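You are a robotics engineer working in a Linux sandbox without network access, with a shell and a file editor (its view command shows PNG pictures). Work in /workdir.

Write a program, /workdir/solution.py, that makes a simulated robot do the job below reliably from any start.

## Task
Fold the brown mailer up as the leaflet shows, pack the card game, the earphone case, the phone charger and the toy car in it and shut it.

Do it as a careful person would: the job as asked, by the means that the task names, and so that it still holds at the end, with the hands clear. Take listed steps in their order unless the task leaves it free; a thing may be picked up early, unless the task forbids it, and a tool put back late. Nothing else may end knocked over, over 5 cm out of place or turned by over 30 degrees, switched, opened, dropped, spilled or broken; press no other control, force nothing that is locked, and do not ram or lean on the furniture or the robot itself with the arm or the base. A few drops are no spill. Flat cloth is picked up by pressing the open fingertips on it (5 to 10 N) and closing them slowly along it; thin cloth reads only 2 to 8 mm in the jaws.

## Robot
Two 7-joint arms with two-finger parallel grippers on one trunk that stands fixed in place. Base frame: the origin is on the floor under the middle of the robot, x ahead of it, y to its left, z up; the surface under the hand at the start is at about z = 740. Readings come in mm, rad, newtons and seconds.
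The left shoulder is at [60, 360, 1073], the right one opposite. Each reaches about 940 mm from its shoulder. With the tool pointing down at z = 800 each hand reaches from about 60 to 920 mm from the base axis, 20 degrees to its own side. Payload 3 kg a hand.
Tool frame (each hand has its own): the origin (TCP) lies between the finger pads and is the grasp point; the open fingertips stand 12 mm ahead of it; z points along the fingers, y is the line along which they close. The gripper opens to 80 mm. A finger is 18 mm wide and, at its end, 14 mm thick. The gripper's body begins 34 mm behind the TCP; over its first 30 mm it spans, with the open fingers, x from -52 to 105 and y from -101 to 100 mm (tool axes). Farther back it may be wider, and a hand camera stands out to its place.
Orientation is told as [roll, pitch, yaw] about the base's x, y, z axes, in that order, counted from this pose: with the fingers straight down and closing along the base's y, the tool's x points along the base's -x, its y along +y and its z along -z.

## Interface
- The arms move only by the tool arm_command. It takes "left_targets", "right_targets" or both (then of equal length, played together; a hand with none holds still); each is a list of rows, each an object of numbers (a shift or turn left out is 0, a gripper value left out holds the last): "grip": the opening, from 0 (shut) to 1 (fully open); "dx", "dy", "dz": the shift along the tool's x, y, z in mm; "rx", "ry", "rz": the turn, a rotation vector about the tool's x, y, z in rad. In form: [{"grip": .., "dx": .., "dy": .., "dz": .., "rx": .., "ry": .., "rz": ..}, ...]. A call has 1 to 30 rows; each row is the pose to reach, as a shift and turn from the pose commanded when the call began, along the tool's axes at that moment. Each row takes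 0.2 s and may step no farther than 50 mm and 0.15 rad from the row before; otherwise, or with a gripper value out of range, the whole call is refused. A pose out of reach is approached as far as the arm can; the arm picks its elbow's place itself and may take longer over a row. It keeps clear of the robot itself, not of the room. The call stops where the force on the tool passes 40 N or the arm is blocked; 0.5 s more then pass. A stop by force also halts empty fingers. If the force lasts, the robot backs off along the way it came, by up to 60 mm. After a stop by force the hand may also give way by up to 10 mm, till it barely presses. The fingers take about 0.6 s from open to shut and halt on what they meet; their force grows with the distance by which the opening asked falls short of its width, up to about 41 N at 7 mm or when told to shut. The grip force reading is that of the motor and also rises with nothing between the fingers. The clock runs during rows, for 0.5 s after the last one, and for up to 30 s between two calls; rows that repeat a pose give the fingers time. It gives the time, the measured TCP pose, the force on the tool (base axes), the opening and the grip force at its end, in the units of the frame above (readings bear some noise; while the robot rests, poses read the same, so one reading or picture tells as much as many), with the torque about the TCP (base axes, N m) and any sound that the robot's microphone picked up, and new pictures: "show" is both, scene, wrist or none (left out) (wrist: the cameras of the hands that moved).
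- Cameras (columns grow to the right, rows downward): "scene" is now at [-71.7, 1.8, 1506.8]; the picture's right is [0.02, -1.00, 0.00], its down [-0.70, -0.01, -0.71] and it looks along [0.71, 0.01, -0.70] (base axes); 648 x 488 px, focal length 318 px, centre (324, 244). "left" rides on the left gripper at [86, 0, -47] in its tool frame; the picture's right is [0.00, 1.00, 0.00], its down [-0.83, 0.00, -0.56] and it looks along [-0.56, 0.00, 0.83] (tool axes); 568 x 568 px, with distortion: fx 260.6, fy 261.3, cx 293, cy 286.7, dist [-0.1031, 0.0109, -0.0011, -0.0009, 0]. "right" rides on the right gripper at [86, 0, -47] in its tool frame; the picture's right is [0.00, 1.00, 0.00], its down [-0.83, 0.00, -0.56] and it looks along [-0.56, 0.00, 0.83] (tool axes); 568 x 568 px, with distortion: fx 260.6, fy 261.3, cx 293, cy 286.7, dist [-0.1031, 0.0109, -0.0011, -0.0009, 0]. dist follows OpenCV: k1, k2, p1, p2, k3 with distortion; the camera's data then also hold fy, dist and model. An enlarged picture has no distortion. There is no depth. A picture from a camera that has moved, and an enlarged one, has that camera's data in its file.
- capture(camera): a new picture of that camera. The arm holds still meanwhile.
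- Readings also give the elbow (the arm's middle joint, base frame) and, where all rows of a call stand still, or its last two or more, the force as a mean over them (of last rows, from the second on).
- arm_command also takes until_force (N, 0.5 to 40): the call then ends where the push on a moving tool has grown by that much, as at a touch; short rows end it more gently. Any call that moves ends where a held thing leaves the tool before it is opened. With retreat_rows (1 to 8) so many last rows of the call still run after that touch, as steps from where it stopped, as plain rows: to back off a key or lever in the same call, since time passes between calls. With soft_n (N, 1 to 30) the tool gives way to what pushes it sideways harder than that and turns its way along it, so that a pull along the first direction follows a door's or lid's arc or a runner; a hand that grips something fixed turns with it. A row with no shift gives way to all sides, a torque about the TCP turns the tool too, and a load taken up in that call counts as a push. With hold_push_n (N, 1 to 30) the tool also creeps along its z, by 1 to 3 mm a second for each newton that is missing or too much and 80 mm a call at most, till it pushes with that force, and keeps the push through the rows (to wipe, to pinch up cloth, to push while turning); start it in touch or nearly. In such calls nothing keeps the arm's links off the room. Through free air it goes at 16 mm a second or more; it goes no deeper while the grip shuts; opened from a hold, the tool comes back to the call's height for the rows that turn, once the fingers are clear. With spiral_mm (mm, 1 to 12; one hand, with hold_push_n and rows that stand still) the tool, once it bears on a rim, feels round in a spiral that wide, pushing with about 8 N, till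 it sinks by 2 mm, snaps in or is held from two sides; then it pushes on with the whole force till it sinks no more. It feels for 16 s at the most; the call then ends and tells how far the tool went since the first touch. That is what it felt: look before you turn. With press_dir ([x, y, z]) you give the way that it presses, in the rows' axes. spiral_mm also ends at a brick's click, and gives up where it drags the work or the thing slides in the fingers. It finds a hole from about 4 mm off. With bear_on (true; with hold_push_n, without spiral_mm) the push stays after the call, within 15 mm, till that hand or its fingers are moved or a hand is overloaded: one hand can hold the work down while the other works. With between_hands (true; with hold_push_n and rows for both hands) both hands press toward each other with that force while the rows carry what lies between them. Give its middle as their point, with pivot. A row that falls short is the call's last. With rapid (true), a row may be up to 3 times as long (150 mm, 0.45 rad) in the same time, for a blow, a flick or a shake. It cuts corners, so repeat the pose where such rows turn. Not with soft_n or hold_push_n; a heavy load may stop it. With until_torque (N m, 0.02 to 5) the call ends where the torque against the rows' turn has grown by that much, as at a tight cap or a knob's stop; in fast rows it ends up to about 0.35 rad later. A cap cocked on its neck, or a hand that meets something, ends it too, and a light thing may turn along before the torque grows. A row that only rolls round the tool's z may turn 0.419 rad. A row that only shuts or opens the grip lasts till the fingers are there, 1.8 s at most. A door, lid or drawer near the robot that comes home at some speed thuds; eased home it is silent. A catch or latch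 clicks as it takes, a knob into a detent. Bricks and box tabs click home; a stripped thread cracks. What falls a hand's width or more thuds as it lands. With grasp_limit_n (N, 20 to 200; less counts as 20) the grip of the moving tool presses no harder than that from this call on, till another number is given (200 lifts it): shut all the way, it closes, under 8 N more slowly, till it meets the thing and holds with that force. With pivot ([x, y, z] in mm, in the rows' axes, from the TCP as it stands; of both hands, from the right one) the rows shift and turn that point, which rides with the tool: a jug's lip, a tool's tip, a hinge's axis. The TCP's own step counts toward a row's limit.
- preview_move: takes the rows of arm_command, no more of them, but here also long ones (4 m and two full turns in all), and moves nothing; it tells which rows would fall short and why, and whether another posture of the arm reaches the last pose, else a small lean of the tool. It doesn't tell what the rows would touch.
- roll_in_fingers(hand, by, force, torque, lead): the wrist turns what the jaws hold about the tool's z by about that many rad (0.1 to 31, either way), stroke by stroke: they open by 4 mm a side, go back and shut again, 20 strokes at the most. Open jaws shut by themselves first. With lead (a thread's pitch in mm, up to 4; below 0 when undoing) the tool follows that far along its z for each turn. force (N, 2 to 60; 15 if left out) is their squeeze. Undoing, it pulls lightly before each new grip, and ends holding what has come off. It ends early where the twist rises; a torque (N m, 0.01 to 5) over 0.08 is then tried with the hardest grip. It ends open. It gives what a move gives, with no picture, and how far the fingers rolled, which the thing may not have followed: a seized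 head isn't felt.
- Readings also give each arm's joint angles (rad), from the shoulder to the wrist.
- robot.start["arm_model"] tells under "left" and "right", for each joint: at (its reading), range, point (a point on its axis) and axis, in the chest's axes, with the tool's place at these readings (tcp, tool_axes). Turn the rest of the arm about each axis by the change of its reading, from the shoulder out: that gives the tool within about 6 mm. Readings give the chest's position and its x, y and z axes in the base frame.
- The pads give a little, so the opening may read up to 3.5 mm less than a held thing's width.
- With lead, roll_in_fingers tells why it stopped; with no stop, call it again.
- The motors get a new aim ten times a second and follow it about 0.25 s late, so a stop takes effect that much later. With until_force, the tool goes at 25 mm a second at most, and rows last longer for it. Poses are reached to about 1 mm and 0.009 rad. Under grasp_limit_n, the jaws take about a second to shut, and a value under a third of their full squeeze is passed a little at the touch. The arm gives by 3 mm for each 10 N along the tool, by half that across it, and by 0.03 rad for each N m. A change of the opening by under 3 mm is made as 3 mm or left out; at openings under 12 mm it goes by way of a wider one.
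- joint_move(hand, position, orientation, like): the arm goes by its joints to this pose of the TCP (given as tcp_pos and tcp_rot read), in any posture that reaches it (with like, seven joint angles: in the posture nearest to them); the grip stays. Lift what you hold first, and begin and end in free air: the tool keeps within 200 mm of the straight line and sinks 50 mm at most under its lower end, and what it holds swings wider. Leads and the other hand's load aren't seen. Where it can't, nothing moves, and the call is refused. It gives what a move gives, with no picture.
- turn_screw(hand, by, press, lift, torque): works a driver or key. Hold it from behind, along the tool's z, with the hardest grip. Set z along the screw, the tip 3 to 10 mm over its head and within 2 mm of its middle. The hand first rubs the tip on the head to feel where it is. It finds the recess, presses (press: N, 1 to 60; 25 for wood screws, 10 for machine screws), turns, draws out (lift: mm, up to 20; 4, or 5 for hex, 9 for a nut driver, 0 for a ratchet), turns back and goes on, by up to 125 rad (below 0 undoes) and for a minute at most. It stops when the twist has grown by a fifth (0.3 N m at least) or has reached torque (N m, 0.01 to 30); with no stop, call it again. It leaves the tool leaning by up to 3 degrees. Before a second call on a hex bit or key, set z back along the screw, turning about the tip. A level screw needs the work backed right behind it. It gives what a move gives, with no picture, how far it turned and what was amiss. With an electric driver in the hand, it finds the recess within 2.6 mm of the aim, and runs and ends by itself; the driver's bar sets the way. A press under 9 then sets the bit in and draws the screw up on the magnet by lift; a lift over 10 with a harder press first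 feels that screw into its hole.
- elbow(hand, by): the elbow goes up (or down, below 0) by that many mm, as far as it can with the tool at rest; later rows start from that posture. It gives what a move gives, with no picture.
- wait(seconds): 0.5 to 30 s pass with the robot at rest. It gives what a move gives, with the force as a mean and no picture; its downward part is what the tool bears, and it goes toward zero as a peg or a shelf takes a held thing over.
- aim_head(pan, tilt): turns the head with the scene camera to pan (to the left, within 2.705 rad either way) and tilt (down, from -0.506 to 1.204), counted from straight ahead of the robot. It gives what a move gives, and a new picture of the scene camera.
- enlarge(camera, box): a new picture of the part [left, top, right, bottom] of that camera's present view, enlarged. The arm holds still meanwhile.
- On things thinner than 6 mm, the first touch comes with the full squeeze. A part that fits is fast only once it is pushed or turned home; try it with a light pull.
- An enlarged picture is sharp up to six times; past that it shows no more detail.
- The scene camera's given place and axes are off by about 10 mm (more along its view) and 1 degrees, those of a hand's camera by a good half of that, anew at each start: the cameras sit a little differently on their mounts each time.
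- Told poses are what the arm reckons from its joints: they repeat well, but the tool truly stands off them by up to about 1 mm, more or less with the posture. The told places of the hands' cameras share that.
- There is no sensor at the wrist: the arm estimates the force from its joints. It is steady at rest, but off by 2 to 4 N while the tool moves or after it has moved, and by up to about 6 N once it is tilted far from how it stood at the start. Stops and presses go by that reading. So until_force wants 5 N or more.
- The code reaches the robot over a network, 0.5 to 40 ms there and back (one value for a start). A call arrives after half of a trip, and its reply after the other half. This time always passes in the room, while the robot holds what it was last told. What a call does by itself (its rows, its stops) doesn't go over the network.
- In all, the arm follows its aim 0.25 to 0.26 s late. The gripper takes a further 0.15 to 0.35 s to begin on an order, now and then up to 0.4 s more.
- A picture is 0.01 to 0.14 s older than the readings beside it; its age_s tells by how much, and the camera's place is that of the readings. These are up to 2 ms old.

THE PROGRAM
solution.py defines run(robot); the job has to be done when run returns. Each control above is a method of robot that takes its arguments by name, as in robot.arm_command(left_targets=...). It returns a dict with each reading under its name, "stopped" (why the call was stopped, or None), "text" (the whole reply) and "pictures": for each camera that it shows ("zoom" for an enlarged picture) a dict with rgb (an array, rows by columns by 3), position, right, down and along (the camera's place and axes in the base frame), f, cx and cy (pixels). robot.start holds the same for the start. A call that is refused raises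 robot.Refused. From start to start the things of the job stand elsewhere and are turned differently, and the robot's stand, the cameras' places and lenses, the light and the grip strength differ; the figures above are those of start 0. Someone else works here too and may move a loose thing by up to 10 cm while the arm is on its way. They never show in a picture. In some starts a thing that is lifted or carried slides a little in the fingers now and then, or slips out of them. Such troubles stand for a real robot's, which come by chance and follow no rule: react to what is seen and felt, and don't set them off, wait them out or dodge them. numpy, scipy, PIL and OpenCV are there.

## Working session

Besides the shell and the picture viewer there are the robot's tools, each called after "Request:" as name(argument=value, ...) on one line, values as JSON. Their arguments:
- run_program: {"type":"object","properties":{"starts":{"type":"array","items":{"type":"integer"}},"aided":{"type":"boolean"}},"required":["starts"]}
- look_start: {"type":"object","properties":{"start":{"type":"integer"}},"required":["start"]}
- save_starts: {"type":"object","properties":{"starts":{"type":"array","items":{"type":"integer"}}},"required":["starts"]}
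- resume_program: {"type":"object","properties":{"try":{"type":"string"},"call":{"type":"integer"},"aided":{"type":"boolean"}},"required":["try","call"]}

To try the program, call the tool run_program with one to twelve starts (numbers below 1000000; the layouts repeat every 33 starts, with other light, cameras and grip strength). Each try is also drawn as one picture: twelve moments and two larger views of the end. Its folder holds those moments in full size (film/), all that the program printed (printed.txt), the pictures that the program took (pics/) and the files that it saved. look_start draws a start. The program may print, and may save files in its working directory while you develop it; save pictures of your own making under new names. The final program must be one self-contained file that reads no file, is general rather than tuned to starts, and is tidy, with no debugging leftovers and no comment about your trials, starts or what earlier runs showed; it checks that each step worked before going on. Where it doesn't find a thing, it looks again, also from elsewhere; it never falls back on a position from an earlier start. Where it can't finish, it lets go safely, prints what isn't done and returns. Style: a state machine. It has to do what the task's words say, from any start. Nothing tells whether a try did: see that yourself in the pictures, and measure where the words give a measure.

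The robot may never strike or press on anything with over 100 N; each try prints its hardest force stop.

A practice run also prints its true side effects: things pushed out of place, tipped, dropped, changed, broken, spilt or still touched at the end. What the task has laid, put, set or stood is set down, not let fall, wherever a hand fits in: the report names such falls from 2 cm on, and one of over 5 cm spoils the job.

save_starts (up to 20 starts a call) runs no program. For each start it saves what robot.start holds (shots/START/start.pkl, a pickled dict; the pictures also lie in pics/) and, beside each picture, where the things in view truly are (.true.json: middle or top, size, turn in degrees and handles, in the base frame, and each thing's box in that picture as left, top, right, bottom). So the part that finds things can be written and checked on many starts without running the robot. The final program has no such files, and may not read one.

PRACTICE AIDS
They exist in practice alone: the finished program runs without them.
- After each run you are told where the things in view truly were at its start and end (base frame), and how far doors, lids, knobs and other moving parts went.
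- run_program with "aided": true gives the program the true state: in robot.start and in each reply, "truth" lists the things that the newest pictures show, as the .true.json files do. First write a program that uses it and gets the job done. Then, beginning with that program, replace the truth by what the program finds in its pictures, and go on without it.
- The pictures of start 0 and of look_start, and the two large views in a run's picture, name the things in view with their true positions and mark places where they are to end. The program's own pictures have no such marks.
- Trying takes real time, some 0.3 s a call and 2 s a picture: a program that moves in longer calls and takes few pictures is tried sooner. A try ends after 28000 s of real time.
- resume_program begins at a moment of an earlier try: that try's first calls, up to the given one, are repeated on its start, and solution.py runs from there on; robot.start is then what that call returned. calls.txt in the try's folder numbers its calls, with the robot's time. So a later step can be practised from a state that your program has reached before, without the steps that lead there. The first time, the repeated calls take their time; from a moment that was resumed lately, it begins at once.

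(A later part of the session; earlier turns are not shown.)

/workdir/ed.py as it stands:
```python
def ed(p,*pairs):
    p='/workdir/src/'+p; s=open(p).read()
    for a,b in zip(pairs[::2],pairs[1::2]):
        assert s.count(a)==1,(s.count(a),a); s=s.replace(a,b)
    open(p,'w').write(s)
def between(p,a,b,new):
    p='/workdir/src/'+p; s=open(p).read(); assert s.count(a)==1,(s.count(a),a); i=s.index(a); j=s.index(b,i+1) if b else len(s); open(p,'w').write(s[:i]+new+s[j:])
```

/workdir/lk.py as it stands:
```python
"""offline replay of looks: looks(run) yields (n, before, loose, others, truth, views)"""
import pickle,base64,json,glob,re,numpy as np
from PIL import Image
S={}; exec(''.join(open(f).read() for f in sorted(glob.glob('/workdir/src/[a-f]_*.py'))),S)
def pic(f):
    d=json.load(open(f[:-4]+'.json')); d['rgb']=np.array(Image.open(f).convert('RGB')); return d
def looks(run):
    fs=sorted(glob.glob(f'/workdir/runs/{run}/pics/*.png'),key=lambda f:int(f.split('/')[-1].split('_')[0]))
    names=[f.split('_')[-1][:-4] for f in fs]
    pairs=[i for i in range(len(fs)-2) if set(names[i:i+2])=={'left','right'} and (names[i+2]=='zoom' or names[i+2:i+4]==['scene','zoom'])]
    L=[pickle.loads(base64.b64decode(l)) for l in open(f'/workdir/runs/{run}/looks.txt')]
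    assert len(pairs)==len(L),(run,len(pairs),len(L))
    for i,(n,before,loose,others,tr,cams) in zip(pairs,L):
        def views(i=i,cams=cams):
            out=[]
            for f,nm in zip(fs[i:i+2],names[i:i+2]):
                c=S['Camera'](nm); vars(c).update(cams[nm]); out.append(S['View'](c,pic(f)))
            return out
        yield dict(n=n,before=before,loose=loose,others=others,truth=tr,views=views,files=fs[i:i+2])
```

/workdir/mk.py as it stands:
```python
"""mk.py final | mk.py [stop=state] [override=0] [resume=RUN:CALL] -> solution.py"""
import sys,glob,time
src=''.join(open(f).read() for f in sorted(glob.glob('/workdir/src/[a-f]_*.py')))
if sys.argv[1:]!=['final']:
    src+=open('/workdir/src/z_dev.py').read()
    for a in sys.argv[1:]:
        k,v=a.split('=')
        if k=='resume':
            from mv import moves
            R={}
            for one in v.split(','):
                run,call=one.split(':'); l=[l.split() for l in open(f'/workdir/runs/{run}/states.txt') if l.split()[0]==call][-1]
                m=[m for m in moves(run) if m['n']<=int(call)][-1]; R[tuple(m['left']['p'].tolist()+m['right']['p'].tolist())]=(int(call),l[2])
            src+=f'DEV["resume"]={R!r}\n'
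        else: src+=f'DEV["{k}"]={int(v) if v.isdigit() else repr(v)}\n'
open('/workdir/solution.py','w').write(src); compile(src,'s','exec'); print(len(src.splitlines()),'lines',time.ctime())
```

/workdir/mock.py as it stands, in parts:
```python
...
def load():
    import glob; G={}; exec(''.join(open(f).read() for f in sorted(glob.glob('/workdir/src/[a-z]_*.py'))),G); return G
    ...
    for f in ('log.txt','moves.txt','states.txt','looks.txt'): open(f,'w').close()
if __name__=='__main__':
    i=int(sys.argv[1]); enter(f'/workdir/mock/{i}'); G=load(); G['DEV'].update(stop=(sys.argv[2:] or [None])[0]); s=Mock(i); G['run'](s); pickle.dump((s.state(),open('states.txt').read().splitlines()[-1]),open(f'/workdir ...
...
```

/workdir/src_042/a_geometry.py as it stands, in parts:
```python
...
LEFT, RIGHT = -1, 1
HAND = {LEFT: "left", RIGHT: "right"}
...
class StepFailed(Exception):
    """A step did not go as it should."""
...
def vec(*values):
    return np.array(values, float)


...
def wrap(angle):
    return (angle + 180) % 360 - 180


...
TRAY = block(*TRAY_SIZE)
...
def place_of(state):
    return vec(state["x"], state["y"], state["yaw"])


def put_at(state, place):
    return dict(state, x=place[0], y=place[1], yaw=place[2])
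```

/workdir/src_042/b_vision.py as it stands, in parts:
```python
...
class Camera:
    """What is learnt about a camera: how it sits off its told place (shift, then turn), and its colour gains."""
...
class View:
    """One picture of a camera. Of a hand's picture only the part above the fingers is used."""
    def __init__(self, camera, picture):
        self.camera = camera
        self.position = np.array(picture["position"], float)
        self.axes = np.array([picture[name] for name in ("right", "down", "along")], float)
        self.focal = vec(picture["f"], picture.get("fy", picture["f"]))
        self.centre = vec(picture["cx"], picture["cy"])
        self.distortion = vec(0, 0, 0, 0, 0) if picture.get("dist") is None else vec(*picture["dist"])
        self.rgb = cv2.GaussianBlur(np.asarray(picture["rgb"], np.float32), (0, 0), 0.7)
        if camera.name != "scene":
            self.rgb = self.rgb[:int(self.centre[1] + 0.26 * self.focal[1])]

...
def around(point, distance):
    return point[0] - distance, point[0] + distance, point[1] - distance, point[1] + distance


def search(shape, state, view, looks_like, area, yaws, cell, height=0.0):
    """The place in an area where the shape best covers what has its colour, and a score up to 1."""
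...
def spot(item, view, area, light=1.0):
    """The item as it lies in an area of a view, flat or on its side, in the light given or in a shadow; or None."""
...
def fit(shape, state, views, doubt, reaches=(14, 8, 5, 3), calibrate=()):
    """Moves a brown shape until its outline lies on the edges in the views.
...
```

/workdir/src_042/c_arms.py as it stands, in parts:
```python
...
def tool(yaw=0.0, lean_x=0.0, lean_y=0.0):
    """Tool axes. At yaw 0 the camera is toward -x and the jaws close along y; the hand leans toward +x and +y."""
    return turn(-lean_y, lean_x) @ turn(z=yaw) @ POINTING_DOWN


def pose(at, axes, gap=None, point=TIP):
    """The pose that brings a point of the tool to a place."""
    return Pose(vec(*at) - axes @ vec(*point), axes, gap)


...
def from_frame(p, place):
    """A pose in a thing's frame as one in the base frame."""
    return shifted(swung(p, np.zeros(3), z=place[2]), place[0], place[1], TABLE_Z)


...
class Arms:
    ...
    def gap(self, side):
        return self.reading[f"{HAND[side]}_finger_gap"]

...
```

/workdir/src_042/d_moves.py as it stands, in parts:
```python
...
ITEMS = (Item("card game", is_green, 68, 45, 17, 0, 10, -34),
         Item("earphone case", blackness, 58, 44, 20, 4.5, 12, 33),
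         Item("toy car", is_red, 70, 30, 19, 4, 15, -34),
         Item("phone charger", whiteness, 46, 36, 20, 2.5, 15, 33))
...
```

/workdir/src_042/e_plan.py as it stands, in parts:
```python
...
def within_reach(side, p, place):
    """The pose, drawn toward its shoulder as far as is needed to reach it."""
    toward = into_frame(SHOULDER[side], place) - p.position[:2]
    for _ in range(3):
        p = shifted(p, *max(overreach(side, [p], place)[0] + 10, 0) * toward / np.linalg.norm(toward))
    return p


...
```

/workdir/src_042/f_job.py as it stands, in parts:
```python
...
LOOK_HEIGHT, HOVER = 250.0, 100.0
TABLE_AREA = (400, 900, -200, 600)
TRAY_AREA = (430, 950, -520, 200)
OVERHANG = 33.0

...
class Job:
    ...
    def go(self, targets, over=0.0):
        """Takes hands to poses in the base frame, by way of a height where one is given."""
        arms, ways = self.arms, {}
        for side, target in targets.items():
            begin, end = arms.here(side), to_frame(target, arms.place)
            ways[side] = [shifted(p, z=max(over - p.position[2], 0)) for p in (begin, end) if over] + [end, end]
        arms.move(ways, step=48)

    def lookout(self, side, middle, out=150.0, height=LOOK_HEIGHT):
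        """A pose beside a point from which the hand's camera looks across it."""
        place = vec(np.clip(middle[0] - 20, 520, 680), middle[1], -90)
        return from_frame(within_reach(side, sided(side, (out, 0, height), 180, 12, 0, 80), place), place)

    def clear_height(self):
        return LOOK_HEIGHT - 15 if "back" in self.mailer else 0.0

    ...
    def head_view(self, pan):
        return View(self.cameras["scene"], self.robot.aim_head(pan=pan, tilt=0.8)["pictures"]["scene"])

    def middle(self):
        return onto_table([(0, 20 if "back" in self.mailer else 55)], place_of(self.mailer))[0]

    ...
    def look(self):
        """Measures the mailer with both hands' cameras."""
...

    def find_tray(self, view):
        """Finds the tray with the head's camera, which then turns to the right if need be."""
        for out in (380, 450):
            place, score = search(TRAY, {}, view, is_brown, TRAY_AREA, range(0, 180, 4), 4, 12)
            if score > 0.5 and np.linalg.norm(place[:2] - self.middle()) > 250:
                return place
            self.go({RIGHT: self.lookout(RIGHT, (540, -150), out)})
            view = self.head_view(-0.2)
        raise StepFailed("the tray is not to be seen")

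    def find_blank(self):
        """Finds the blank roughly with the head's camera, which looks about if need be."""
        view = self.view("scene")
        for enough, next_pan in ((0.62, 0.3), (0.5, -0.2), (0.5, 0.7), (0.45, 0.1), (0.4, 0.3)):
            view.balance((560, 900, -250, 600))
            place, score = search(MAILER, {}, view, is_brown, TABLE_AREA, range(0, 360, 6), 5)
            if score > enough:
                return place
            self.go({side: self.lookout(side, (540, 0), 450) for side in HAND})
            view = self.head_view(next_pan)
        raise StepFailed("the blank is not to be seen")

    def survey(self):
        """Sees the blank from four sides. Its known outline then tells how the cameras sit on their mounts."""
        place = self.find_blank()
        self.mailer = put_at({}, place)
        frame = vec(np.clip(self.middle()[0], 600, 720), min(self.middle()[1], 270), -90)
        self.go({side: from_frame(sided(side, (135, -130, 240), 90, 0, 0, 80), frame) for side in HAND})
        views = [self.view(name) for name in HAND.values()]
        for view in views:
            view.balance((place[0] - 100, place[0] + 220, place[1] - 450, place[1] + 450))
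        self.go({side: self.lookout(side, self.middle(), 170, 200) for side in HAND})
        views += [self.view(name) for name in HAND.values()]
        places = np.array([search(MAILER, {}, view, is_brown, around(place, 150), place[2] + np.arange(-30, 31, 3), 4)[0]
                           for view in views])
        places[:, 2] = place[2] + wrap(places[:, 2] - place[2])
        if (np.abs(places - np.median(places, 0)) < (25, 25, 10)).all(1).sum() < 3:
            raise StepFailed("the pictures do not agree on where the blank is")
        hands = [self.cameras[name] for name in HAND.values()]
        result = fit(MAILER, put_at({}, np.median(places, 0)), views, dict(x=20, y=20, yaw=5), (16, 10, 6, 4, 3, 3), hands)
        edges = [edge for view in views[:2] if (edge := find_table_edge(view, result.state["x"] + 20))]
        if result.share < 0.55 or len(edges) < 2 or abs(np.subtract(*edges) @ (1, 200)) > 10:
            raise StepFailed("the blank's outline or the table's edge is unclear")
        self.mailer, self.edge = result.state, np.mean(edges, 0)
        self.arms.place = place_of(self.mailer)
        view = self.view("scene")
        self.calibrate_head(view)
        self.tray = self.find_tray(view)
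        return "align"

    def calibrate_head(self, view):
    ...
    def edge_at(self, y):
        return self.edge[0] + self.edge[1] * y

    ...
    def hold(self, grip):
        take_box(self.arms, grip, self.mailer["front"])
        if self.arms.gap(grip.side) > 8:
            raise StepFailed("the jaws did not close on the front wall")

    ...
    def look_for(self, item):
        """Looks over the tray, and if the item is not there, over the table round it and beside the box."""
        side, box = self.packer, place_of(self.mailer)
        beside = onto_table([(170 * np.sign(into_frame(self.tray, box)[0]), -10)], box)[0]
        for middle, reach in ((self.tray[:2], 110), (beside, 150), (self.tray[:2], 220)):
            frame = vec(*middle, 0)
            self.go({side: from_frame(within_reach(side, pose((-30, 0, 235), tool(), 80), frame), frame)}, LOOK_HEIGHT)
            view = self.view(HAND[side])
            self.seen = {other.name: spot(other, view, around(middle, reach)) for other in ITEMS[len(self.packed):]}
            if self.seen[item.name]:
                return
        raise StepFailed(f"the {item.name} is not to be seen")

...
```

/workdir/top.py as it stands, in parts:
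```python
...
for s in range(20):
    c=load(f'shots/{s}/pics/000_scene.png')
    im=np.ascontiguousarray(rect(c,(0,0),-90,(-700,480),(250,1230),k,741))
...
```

```bash
cd /workdir && cat > tr1.py <<'E'
import glob,pickle,base64,re,json,numpy as np,time
from lk import S,pic
globals().update(S)
np.set_printoptions(precision=1,suppress=True)
lay=pickle.load(open('lay.pkl','rb'))
TRUE={0:(691,-215,-29),3:(708,-307,-146),4:(707,-167,136),5:(639,-106,-93),6:(712,-254,-41),7:(793,27,76),10:(671,-3,155),11:(731,-233,42),12:(648,-122,97),13:(627,-129,134),14:(611,-187,-37),16:(648,-4,19),1:(653,-154,118)}
def states(run): return [(int(l.split()[0]),l.split()[1],pickle.loads(base64.b64decode(l.split()[2]))) for l in open(f'runs/{run}/states.txt')]
def cam(st,nm):
    c=Camera(nm); vars(c).update(st[2][nm]); return c
if __name__=='__main__':
  for run in sorted(glob.glob('runs/04[02]_start*')):
    run=run[5:]; s=int(run.split('start')[1])
    if s not in TRUE: continue
    sts=states(run); n,_,st=[x for x in sts if x[1]=='align'][0]; edge=st[1]['edge']; T=vec(*TRUE[s])
    fs=sorted(glob.glob(f'runs/{run}/pics/*.png'),key=lambda f:int(f.split('/')[-1].split('_')[0]))
    sc=[f for f in fs if f.endswith('scene.png') and int(f.split('/')[-1].split('_')[0])<=n+1][-1]
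    v=View(cam(st,'scene'),pic(sc))
    p,score=search(TRAY,{},v,is_brown,(edge[0]+90,950,-450,200),range(0,180,4),4,12)
    out=f'{run} scene {p[:2]-T[:2]} {wrap(2*(p[2]-T[2]))/2:.0f} {score:.2f}'
    # hand view over tray
    for f in fs:
        nm=f.split('_')[-1][:-4]
        if nm in('left','right'):
            d=json.load(open(f[:-4]+'.json'))
            if abs(d['position'][2]-1034)<6 and np.linalg.norm(np.array(d['position'][:2])-T[:2]+(116,0))<60 and d['along'][0]>0.5 and int(f.split('/')[-1].split('_')[0])>40:
                v=View(cam(st,nm),pic(f)); t=time.time()
                q,sc2=search(TRAY,{},v,is_brown,around(p,40),p[2]+np.arange(-12,13,2),2,12)
                F=fit(TRAY,put_at({},q),[v],dict(x=15,y=15,yaw=6)); r=place_of(F.state)
                k=sum(bool(spot(i,v,around(q,90))) for i in ITEMS)
                out+=f' | hand {q[:2]-T[:2]} {wrap(2*(q[2]-T[2]))/2:.0f} {sc2:.2f} fit {r[:2]-T[:2]} {wrap(2*(r[2]-T[2]))/2:.0f} {F.share:.2f} items {k} {time.time()-t:.1f}s'; break
    print(out)
E
python tr1.py
```

```text
040_start0 scene [7. 1.] 1 0.70 | hand [-1.  1.] -1 0.72 fit [-1.2  0.6] -0 0.97 items 4 0.2s
040_start1 scene [-1.  0.] 2 0.69 | hand [-1.  2.] 0 0.74 fit [-0.4  0.8] 0 0.97 items 4 0.2s
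040_start10 scene [ 2. -3.] 1 0.66 | hand [-2. -1.] 1 0.73 fit [-0.8 -0.3] 0 0.98 items 4 0.2s
040_start16 scene [-2. -2.] 1 0.70 | hand [0. 0.] -1 0.72 fit [-0.7  0.8] -0 1.00 items 4 0.2s
040_start4 scene [ 9. -3.] 0 0.74 | hand [-1. -1.] 0 0.74 fit [-0.2  0.1] 0 0.98 items 4 0.2s
040_start5 scene [1. 0.] 1 0.71 | hand [-1.  0.] 1 0.73 fit [-0.5 -1.2] 0 0.99 items 4 0.2s
040_start6 scene [-1.  0.] 1 0.67 | hand [-1.  0.] -1 0.73 fit [-0.2  0. ] -0 0.98 items 4 0.2s
042_start0 scene [8. 1.] 1 0.70 | hand [0. 1.] 1 0.72 fit [-1.   0.4] -0 0.98 items 4 0.2s
042_start10 scene [ 2. -3.] 1 0.66 | hand [-2. -1.] -1 0.73 fit [-0.6 -0.4] 0 0.98 items 4 0.2s
042_start11 scene [1. 3.] -2 0.73 | hand [-1.  1.] 0 0.74 fit [-0.9  0.5] 0 0.98 items 4 0.2s
042_start12 scene [-2.  0.] -1 0.71 | hand [0. 2.] 1 0.75 fit [-0.1  1.6] 1 0.98 items 4 0.2s
042_start13 scene [ 1. -5.] 2 0.65 | hand [ 3. -5.] -2 0.74 fit [ 3.7 -5.8] -2 0.97 items 4 0.2s
042_start14 scene [-2. -3.] 1 0.69 | hand [-2.  1.] 1 0.73 fit [-2.6  0.6] 0 0.99 items 4 0.2s
042_start16 scene [-2. -2.] 1 0.70 | hand [0. 0.] -1 0.72 fit [-0.7  0.8] -0 1.00 items 4 0.1s
042_start3 scene [1. 1.] 2 0.69 | hand [-1. -1.] 0 0.74 fit [-0.8 -0.3] 0 0.99 items 4 0.2s
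042_start4 scene [ 5. -3.] 0 0.74 | hand [-1. -1.] 0 0.75 fit [-0.4 -0.1] 0 0.98 items 4 0.2s
042_start5 scene [1. 0.] 1 0.71 | hand [-1. -2.] 1 0.74 fit [-0.4 -1.3] 0 0.99 items 4 0.2s
042_start6 scene [-1.  0.] 1 0.67 | hand [-1.  0.] -1 0.73 fit [-0.3 -0.3] -0 0.98 items 4 0.2s
042_start7 scene [-4.  3.] 0 0.74
```

```bash
cd /workdir && python - <<'E'
from ed import *
between('f_job.py','    def find_tray(self, view):','    def find_blank(self):','''    def view_over(self, side, point):
        frame = vec(*point[:2], 0)
        self.go({side: from_frame(within_reach(side, pose((-30, 0, 235), tool(), 80), frame), frame)}, self.clear_height())
        return self.view(HAND[side])

    def find_tray(self, view):
        """Finds the tray with the head's camera, which looks about if need be, and makes sure of it with the right hand's."""
        area = (self.edge[0] + 90, 950, -520, self.middle()[1] - 200)
        for out, next_pan in ((380, -0.2), (450, 0.1), (450, -0.5)):
            place, score = search(TRAY, {}, view, is_brown, area, range(0, 180, 4), 4, 12)
            if score > 0.4:
                view = self.view_over(RIGHT, place)
                place, _ = search(TRAY, {}, view, is_brown, around(place, 100), range(0, 180, 4), 3, 12)
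                result = fit(TRAY, put_at({}, place), [view], dict(x=15, y=15, yaw=6))
                if result.share > 0.6 and any(spot(item, view, around(place, 90)) for item in ITEMS):
                    return place_of(result.state)
            self.go({RIGHT: self.lookout(RIGHT, (540, -150), out)})
            view = self.head_view(next_pan)
        raise StepFailed("the tray is not to be seen")

''')
ed('f_job.py','''TRAY_AREA = (430, 950, -520, 200)
''','',
'''        self.tray = self.find_tray(view)
        return "align"''','''        self.tray = self.find_tray(view)
        self.look()
        return "align"''',
'''            frame = vec(*middle, 0)
            self.go({side: from_frame(within_reach(side, pose((-30, 0, 235), tool(), 80), frame), frame)}, LOOK_HEIGHT)
            view = self.view(HAND[side])
            self.seen = {other.name: spot(other, view, around(middle, reach)) for other in ITEMS[len(self.packed):]}
''','''            view, (near, *others) = self.view_over(side, middle), around(middle, reach)
            area = (max(near, self.edge_at(middle[1]) + 15), *others)
            self.seen = {other.name: spot(other, view, area) for other in ITEMS[len(self.packed):]}
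''',
'''        if self.arms.gap(grip.side) > 8:''','''        if not 1.5 < self.arms.gap(grip.side) < 8:''')
E
grep -n "def find_tray" -B6 -A20 src/f_job.py | head -40; python - <<'E'
import pickle,numpy as np
lay=pickle.load(open('/workdir/lay.pkl','rb')); print(type(lay)); 
for k in (lay if isinstance(lay,dict) else range(len(lay))): print(k,lay[k])
E
grep -h "leave_ear\|latch_side" runs/042_start*/log.txt | awk '{print $4}' | sort | uniq -c; (timeout 500 python mock.py 7 front 2>&1 | tail -8)
```

```text
140-
141-    def view_over(self, side, point):
142-        frame = vec(*point[:2], 0)
143-        self.go({side: from_frame(within_reach(side, pose((-30, 0, 235), tool(), 80), frame), frame)}, self.clear_height())
144-        return self.view(HAND[side])
145-
146:    def find_tray(self, view):
147-        """Finds the tray with the head's camera, which looks about if need be, and makes sure of it with the right hand's."""
148-        area = (self.edge[0] + 90, 950, -520, self.middle()[1] - 200)
149-        for out, next_pan in ((380, -0.2), (450, 0.1), (450, -0.5)):
150-            place, score = search(TRAY, {}, view, is_brown, area, range(0, 180, 4), 4, 12)
151-            if score > 0.4:
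152-                view = self.view_over(RIGHT, place)
153-                place, _ = search(TRAY, {}, view, is_brown, around(place, 100), range(0, 180, 4), 3, 12)
154-                result = fit(TRAY, put_at({}, place), [view], dict(x=15, y=15, yaw=6))
155-                if result.share > 0.6 and any(spot(item, view, around(place, 90)) for item in ITEMS):
156-                    return place_of(result.state)
157-            self.go({RIGHT: self.lookout(RIGHT, (540, -150), out)})
158-            view = self.head_view(next_pan)
159-        raise StepFailed("the tray is not to be seen")
160-
161-    def find_blank(self):
162-        """Finds the blank roughly with the head's camera, which looks about if need be."""
163-        view = self.view("scene")
164-        for enough, next_pan in ((0.62, 0.3), (0.5, -0.2), (0.5, 0.7), (0.45, 0.1), (0.4, 0.3)):
165-            view.balance((560, 900, -250, 600))
166-            place, score = search(MAILER, {}, view, is_brown, TABLE_AREA, range(0, 360, 6), 5)
<class 'list'>
0 {'edge': np.float64(526.0), 'tray': array([ 690.5 , -213.25,  -29.  ]), 'm': array([711., 263.,  32.]), 'items': {'card game': array([ 751., -189.,  -34.]), 'earphone case': array([ 680., -152.,   57.]), 'phone charger': array([ 630., -234.,   51.]), 'toy car': array([ 701., -278.,   67.])}}
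1 {'edge': np.float64(426.0), 'tray': array([ 651.75, -155.  ,  118.  ]), 'm': array([ 601.,  210., -100.]), 'items': {'card game': array([ 588., -143.,  113.]), 'earphone case': array([ 627., -212., -156.]), 'phone charger': array([ 714., -170., -162.]), 'toy car': array([ 678.,  -95., -146.])}}
2 {'edge': np.float64(426.8), 'tray': array([ 653., -224.,   45.]), 'm': array([654., 127., -40.]), 'items': {'card game': array([ 646., -159.,   40.]), 'earphone case': array([ 591., -218.,  131.]), 'phone charger': array([ 657., -288.,  125.]), 'toy car': array([ 718., -231.,  141.])}}
3 {'edge': np.float64(427.8), 'tray': array([ 709., -308., -146.]), 'm': array([608.,  56.,   3.]), 'items': {'card game': array([ 704., -373., -151.]), 'earphone case': array([ 769., -326.,  -60.]), 'phone charger': array([ 717., -245.,  -66.]), 'toy car': array([ 646., -288.,  -50.])}}
4 {'edge': np.float64(426.20000000000005), 'tray': array([ 706.5 , -168.75,  136.  ]), 'm': array([656., 186.,  12.]), 'items': {'card game': array([ 642., -177.,  131.]), 'earphone case': array([ 701., -231., -138.]), 'phone charger': array([ 770., -164., -144.]), 'toy car': array([ 713., -103., -128.])}}
5 {'edge': np.float64(427.40000000000003), 'tray': array([ 641.  , -105.25,  -93.  ]), 'm': array([606., 231., -96.]), 'items': {'card game': array([ 690., -148.,  -98.]), 'earphone case': array([691., -68.,  -7.]), 'phone charger': array([595., -61., -13.]), 'toy car': array([ 588., -144.,    3.])}}
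6 {'edge': np.float64(478.0), 'tray': array([ 712.5, -252.5,  -41. ]), 'm': array([687.,  45.,  35.]), 'items': {'card game': array([ 777., -242.,  -46.]), 'earphone case': array([ 715., -190.,   45.]), 'phone charger': array([ 649., -260.,   39.]), 'toy car': array([ 709., -318.,   55.])}}
7 {'edge': np.float64(528.0), 'tray': array([791.75,  26.5 ,  76.  ]), 'm': array([697., 344., -26.]), 'items': {'card game': array([753.,  79.,  71.]), 'earphone case': array([735.,   1., 162.]), 'phone charger': array([827., -27., 156.]), 'toy car': array([852.,  53., 172.])}}
8 {'edge': np.float64(477.0), 'tray': array([ 656.75, -140.5 , -131.  ]), 'm': array([651., 183.,  38.]), 'items': {'card game': array([ 668., -205., -136.]), 'earphone case': array([ 719., -143.,  -45.]), 'phone charger': array([649., -77., -51.]), 'toy car': array([ 591., -137.,  -35.])}}
9 {'edge': np.float64(476.6), 'tray': array([745.75, -95.75,  81.  ]), 'm': array([640., 240., -19.]), 'items': {'card game': array([703., -47.,  76.]), 'earphone case': array([ 691., -126.,  167.]), 'phone charger': array([ 786., -146.,  161.]), 'toy car': array([803., -64., 177.])}}
10 {'edge': np.float64(474.0), 'tray': array([670.5 ,  -4.75, 155.  ]), 'm': array([678., 263.,  11.]), 'items': {'card game': array([612., -33., 150.]), 'earphone case': array([ 686.,  -65., -119.]), 'phone charger': array([ 729.,   20., -125.]), 'toy car': array([ 655.,   59., -109.])}}
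11 {'edge': np.float64(428.0), 'tray': array([ 729.25, -232.5 ,   42.  ]), 'm': array([615., 218., -11.]), 'items': {'card game': array([ 726., -168.,   37.]), 'earphone case': array([ 668., -222.,  128.]), 'phone charger': array([ 729., -296.,  122.]), 'toy car': array([ 794., -244.,  138.])}}
12 {'edge': np.float64(428.0), 'tray': array([ 646.5, -122.5,   98. ]), 'm': array([547., 221., -98.]), 'items': {'card game': array([591., -89.,  93.]), 'earphone case': array([ 604., -168., -176.]), 'phone charger': array([ 699., -158.,  178.]), 'toy car': array([ 692.,  -75., -166.])}}
13 {'edge': np.float64(474.40000000000003), 'tray': array([ 626.5 , -130.75,  134.  ]), 'm': array([619., 233., -99.]), 'items': {'card game': array([ 562., -136.,  129.]), 'earphone case': array([ 619., -193., -140.]), 'phone charger': array([ 690., -128., -146.]), 'toy car': array([ 635.,  -66., -130.])}}
14 {'edge': np.float64(427.6), 'tray': array([ 611.  , -185.25,  -37.  ]), 'm': array([544., 226., -76.]), 'items': {'card game': array([ 674., -169.,  -42.]), 'earphone case': array([ 609., -123.,   49.]), 'phone charger': array([ 548., -198.,   43.]), 'toy car': array([ 613., -251.,   59.])}}
15 {'edge': np.float64(428.20000000000005), 'tray': array([ 595.5 , -165.25,   -5.  ]), 'm': array([569., 243., -57.]), 'items': {'card game': array([ 640., -118.,  -10.]), 'earphone case': array([ 561., -114.,   81.]), 'phone charger': array([ 549., -209.,   75.]), 'toy car': array([ 632., -220.,   91.])}}
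16 {'edge': np.float64(414.8), 'tray': array([646.25,  -3.25,  19.  ]), 'm': array([562., 345., -93.]), 'items': {'card game': array([669.,  58.,  14.]), 'earphone case': array([594.,  30., 105.]), 'phone charger': array([621., -62.,  99.]), 'toy car': array([701., -39., 115.])}}
17 {'edge': np.float64(428.0), 'tray': array([ 733.  , -180.25, -171.  ]), 'm': array([599., 222., -44.]), 'items': {'card game': array([ 701., -237., -176.]), 'earphone case': array([ 780., -222.,  -85.]), 'phone charger': array([ 767., -126.,  -91.]), 'toy car': array([ 684., -136.,  -75.])}}
18 {'edge': np.float64(414.0), 'tray': array([ 712.25, -144.25, -145.  ]), 'm': array([639., 239., -70.]), 'items': {'card game': array([ 708., -209., -150.]), 'earphone case': array([ 772., -162.,  -59.]), 'phone charger': array([720., -81., -65.]), 'toy car': array([ 649., -125.,  -49.])}}
19 {'edge': np.float64(425.40000000000003), 'tray': array([ 603.  , -225.25,  -10.  ]), 'm': array([589., 134.,  39.]), 'items': {'card game': array([ 652., -182.,  -15.]), 'earphone case': array([ 572., -171.,   76.]), 'phone charger': array([ 553., -265.,   70.]), 'toy car': array([ 635., -283.,   86.])}}
     26 g3/30
     24 g30/3
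    look #16 t13 ok 0.99 cpu0.1 x=697 y=344 yaw=-26 | ERR -0.1 -0.1 -0.0 
ALIGN  #16 t13 edge [527.   -0.3] tray [791.7  26.6  76. ]
    look #25 t25 ok 1.00 cpu0.1 x=589 y=293 yaw=-31 | ERR -0.1 -0.0 -0.0 
    look #33 t34 ok 1.00 cpu0.1 x=568 y=275 yaw=-4 | ERR 0.0 -0.1 -0.0 
    look #41 t43 ok 1.00 cpu0.1 x=559 y=261 | ERR 0.0 -0.1 -0.0 
FRONT  #41 t43

IK []
```

```bash
cd /workdir && python - <<'E'
from ed import *
ed('f_job.py','''frame), frame)}, self.clear_height())
        return self.view(HAND[side])''','''frame), frame)}, LOOK_HEIGHT)
        return self.view(HAND[side])''')
E
python mk.py
```

```text
1683 lines Sun Jan  3 14:00:53 2027
```

Request:
run_program(starts=[7,15,17,18,19,34,35,40,41,42,43,49], aided=true)

```text
start 7: the program ran to its end; ended at 406 s after 232 calls; force stops 0; side effects: none; picture: runs/043_start7/film.png
truly, at the start (base frame, mm): brown mailer middle [697.0, 344.0, 741.0], turned -26.0 degrees; card game middle [753.0, 79.0, 753.0], turned 71.0 degrees; brown mailer inside top [698.0, 347.0, 743.0], turned -26.0 degrees; earphone case middle [735.0, 1.0, 755.0], turned 162.0 degrees; phone charger middle [827.0, -27.0, 755.0], turned 156.0 degrees; toy car middle [852.0, 53.0, 754.0], turned 172.0 degrees; brown mailer left front ear middle [556.0, 319.0, 741.0], turned to -0.0 degrees (shut 90.0, open 0.0); brown mailer left wall top middle [558.0, 412.0, 741.0], turned to -0.0 degrees (shut 90.0, open 0.0); brown mailer left inner wall middle [529.0, 426.0, 741.0], turned to -0.0 degrees (shut 90.0, open 0.0); brown mailer left outer wall middle [587.0, 398.0, 741.0], turned to -0.0 degrees (shut 90.0, open 0.0); brown mailer front wall middle [659.0, 267.0, 741.0], turned to 0.0 degrees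 (shut 90.0, open 0.0); brown mailer left back ear middle [631.0, 470.0, 741.0], turned to 0.0 degrees (shut 90.0, open 0.0); brown mailer back wall middle [735.0, 421.0, 741.0], turned to -0.0 degrees (shut 90.0, open 0.0); brown mailer right front ear middle [763.0, 218.0, 741.0], turned to -0.0 degrees (shut 90.0, open 0.0); lost property tray middle [793.0, 27.0, 748.0], turned 76.0 degrees; brown mailer left lid wing middle [679.0, 542.0, 741.0], turned to 0.0 degrees (shut 90.0, open 0.0)
truly, at the end (base frame, mm): brown mailer middle [592.0, 330.0, 741.0], turned -91.0 degrees; card game middle [753.0, 79.0, 753.0], turned 71.0 degrees; brown mailer inside top [596.0, 330.0, 743.0], turned -91.0 degrees; earphone case middle [767.0, 8.0, 755.0], turned 161.0 degrees; phone charger middle [827.0, -27.0, 755.0], turned 156.0 degrees; toy car middle [852.0, 53.0, 754.0], turned 172.0 degrees; lost property tray middle [793.0, 27.0, 748.0], turned 76.0 degrees; brown mailer right lid wing middle [659.0, 226.0, 854.0], turned to -0.4 degrees (shut 90.0, open 0.0); brown mailer right wall top middle [591.0, 240.0, 800.0], turned to 81.5 degrees (shut 90.0, open 0.0); brown mailer right outer wall middle [591.0, 237.0, 771.0], turned to 89.6 degrees (shut 90.0, open 0.0); brown mailer right front ear middle [559.0, 241.0, 769.0], turned to 89.5 degrees (shut 90.0, open 0.0); brown mailer lid middle [660.0, 330.0, 853.0], turned to -10.9 degrees (shut 90.0, open 0.0); brown mailer tuck flap middle [676.0, 330.0, 932.0], turned to -0.4 degrees (shut 90.0, open 0.0); brown mailer back wall middle [649.0, 330.0, 771.0], turned to 89.4 degrees (shut 90.0, open 0.0); brown mailer front wall middle [536.0, 331.0, 770.0], turned to 90.2 degrees (shut 90.0, open 0.0); brown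 mailer left lid wing middle [661.0, 433.0, 854.0], turned to 1.3 degrees (shut 90.0, open 0.0)
truly, parts that move: brown mailer left front ear turns from 90 (shut) to 0 (open) degrees: -0 at the start, -12.3 to 172 on the way, 89.5 at the end; brown mailer left wall top turns from 90 (shut) to 0 (open) degrees: -0 at the start, -0 to 85.9 on the way, 81.8 at the end; brown mailer left inner wall turns from 90 (shut) to 0 (open) degrees: -0 at the start, -0 to 110.3 on the way, 97.4 at the end; brown mailer left outer wall turns from 90 (shut) to 0 (open) degrees: -0 at the start, -1.9 to 90.4 on the way, 89.6 at the end; brown mailer front wall turns from 90 (shut) to 0 (open) degrees: 0 at the start, 0 to 140.7 on the way, 90.2 at the end; brown mailer left back ear turns from 90 (shut) to 0 (open) degrees: 0 at the start, -27.8 to 172 on the way, 89.5 at the end; brown mailer back wall turns from 90 (shut) to 0 (open) degrees: -0 at the start, -0 to 148.1 on the way, 89.4 at the end; brown mailer right front ear turns from 90 (shut) to 0 (open) degrees: -0 at the start, -12.3 to 172 on the way, 89.5 at the end
Trouble with packing the four things: a finger came down on the card game or its neighbour
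Trouble with packing the four things: a finger came down on the card game or its neighbour
Trouble with packing the four things: a finger came down on the card game or its neighbour
Trouble with packing the four things: a finger came down on the card game or its neighbour
Trouble with packing the four things: a finger came down on the card game or its neighbour
Not done: packing the four things, folding the lid's wings, shutting the lid, pressing the lid home

start 15: the program ran to its end; ended at 440 s after 237 calls; force stops 0; side effects: none; picture: runs/043_start15/film.png
truly, at the start (base frame, mm): brown mailer middle [569.0, 243.0, 741.0], turned -57.0 degrees; card game middle [640.0, -118.0, 753.0], turned -10.0 degrees; brown mailer inside top [572.0, 245.0, 743.0], turned -57.0 degrees; earphone case middle [561.0, -114.0, 755.0], turned 81.0 degrees; phone charger middle [549.0, -209.0, 755.0], turned 75.0 degrees; toy car middle [632.0, -220.0, 754.0], turned 91.0 degrees; lost property tray middle [596.0, -167.0, 748.0], turned -5.0 degrees; brown mailer back wall middle [641.0, 290.0, 741.0], turned to -0.0 degrees (shut 90.0, open 0.0); brown mailer right back ear middle [702.0, 193.0, 741.0], turned to 0.0 degrees (shut 90.0, open 0.0); brown mailer right outer wall middle [635.0, 140.0, 741.0], turned to -0.0 degrees (shut 90.0, open 0.0); brown mailer lid middle [711.0, 335.0, 741.0], turned to -0.0 degrees (shut 90.0, open 0.0); brown mailer right wall top middle [653.0, 113.0, 741.0], turned to 0.0 degrees (shut 90.0, open 0.0); brown mailer right lid wing middle [768.0, 249.0, 741.0], turned to 0.0 degrees (shut 90.0, open 0.0); brown mailer right inner wall middle [670.0, 87.0, 741.0], turned to 0.0 degrees (shut 90.0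, open 0.0); brown mailer front wall middle [497.0, 197.0, 741.0], turned to 0.0 degrees (shut 90.0, open 0.0); brown mailer right front ear middle [560.0, 101.0, 741.0], turned to -0.0 degrees (shut 90.0, open 0.0)
truly, at the end (base frame, mm): brown mailer middle [565.0, 146.0, 741.0], turned -90.0 degrees; brown mailer right wall top middle [565.0, 55.0, 800.0], turned to 83.2 degrees (shut 90.0, open 0.0); brown mailer left wall top middle [564.0, 236.0, 800.0], turned to 84.0 degrees (shut 90.0, open 0.0); brown mailer right lid wing middle [566.0, 68.0, 776.0], turned to 101.3 degrees (shut 90.0, open 0.0); brown mailer right outer wall middle [565.0, 52.0, 771.0], turned to 89.6 degrees (shut 90.0, open 0.0); brown mailer right inner wall middle [565.0, 59.0, 772.0], turned to 96.0 degrees (shut 90.0, open 0.0); brown mailer left lid wing middle [565.0, 223.0, 776.0], turned to 103.2 degrees (shut 90.0, open 0.0); brown mailer right front ear middle [533.0, 55.0, 769.0], turned to 89.5 degrees (shut 90.0, open 0.0); brown mailer left outer wall middle [564.0, 239.0, 771.0], turned to 89.5 degrees (shut 90.0, open 0.0); brown mailer left inner wall middle [564.0, 232.0, 772.0], turned to 95.3 degrees (shut 90.0, open 0.0); brown mailer lid middle [565.0, 146.0, 797.0], turned to 91.5 degrees (shut 90.0, open 0.0); brown mailer back wall middle [621.0, 146.0, 771.0], turned to 91.0 degrees (shut 90.0, open 0.0); brown mailer front wall middle [508.0, 145.0, 770.0], turned to 89.3 degrees (shut 90.0, open 0.0); brown mailer tuck flap middle [511.0, 145.0, 769.0], turned to 88.1 degrees (shut 90.0, open 0.0); lost property tray middle [596.0, -167.0, 748.0], turned -5.0 degrees
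truly, parts that move: brown mailer back wall turns from 90 (shut) to 0 (open) degrees: -0 at the start, -0 to 151.2 on the way, 91 at the end; brown mailer right back ear turns from 90 (shut) to 0 (open) degrees: 0 at the start, -40.3 to 172 on the way, 89.5 at the end; brown mailer right outer wall turns from 90 (shut) to 0 (open) degrees: -0 at the start, -0 to 90.4 on the way, 89.6 at the end; brown mailer lid turns from 90 (shut) to 0 (open) degrees: -0 at the start, -20.4 to 91.5 on the way, 91.5 at the end; brown mailer right wall top turns from 90 (shut) to 0 (open) degrees: 0 at the start, 0 to 88 on the way, 83.2 at the end; brown mailer right lid wing turns from 90 (shut) to 0 (open) degrees: 0 at the start, -0.1 to 172 on the way, 101.3 at the end; brown mailer right inner wall turns from 90 (shut) to 0 (open) degrees: 0 at the start, 0 to 111.6 on the way, 96 at the end; brown mailer front wall turns from 90 (shut) to 0 (open) degrees: 0 at the start, 0 to 141.8 on the way, 89.3 at the end
The mailer is folded, packed and shut.

start 17: the program ran to its end; ended at 558 s after 307 calls; force stops 2, the hardest at 40 N; side effects: none; picture: runs/043_start17/film.png
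truly, at the start (base frame, mm): brown mailer middle [599.0, 222.0, 741.0], turned -44.0 degrees; card game middle [701.0, -237.0, 753.0], turned -176.0 degrees; brown mailer inside top [601.0, 225.0, 743.0], turned -44.0 degrees; earphone case middle [780.0, -222.0, 755.0], turned -85.0 degrees; phone charger middle [767.0, -126.0, 755.0], turned -91.0 degrees; toy car middle [684.0, -136.0, 754.0], turned -75.0 degrees; brown mailer front wall middle [540.0, 161.0, 741.0], turned to 0.0 degrees (shut 90.0, open 0.0); brown mailer left front ear middle [457.0, 241.0, 741.0], turned to -0.0 degrees (shut 90.0, open 0.0); brown mailer left outer wall middle [510.0, 307.0, 741.0], turned to -0.0 degrees (shut 90.0, open 0.0); brown mailer left wall top middle [486.0, 329.0, 741.0], turned to 0.0 degrees (shut 90.0, open 0.0); brown mailer back wall middle [658.0, 285.0, 741.0], turned to -0.0 degrees (shut 90.0, open 0.0); brown mailer right front ear middle [624.0, 82.0, 741.0], turned to -0.0 degrees (shut 90.0, open 0.0); brown mailer left inner wall middle [463.0, 351.0, 741.0], turned to 0.0 degrees (shut 90.0, open 0.0); brown mailer left back ear middle [573.0, 363.0, 741.0], turned to 0.0 degrees (shut 90.0, open 0.0); brown mailer right outer wall middle [687.0, 138.0, 741.0], turned to -0.0 degrees (shut 90.0, open 0.0); brown mailer right wall top middle [711.0, 116.0, 741.0], turned to 0.0 degrees (shut 90.0, open 0.0)
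truly, at the end (base frame, mm): brown mailer middle [561.0, 106.0, 741.0], turned -88.0 degrees; brown mailer right wall top middle [564.0, 16.0, 800.0], turned to 81.7 degrees (shut 90.0, open 0.0); brown mailer left wall top middle [558.0, 196.0, 800.0], turned to 87.9 degrees (shut 90.0, open 0.0); brown mailer left lid wing middle [559.0, 183.0, 776.0], turned to 103.2 degrees (shut 90.0, open 0.0); brown mailer right lid wing middle [564.0, 28.0, 776.0], turned to 101.4 degrees (shut 90.0, open 0.0); brown mailer left outer wall middle [558.0, 199.0, 771.0], turned to 89.5 degrees (shut 90.0, open 0.0); brown mailer right outer wall middle [564.0, 12.0, 771.0], turned to 89.6 degrees (shut 90.0, open 0.0); brown mailer right inner wall middle [564.0, 19.0, 772.0], turned to 97.5 degrees (shut 90.0, open 0.0); brown mailer left inner wall middle [558.0, 192.0, 771.0], turned to 91.4 degrees (shut 90.0, open 0.0); brown mailer lid middle [562.0, 106.0, 797.0], turned to 91.4 degrees (shut 90.0, open 0.0); brown mailer back wall middle [617.0, 108.0, 771.0], turned to 91.0 degrees (shut 90.0, open 0.0); brown mailer front wall middle [504.0, 104.0, 770.0], turned to 89.3 degrees (shut 90.0, open 0.0); brown mailer tuck flap middle [507.0, 104.0, 769.0], turned to 88.2 degrees (shut 90.0, open 0.0); lost property tray middle [732.0, -179.0, 748.0], turned -171.0 degrees
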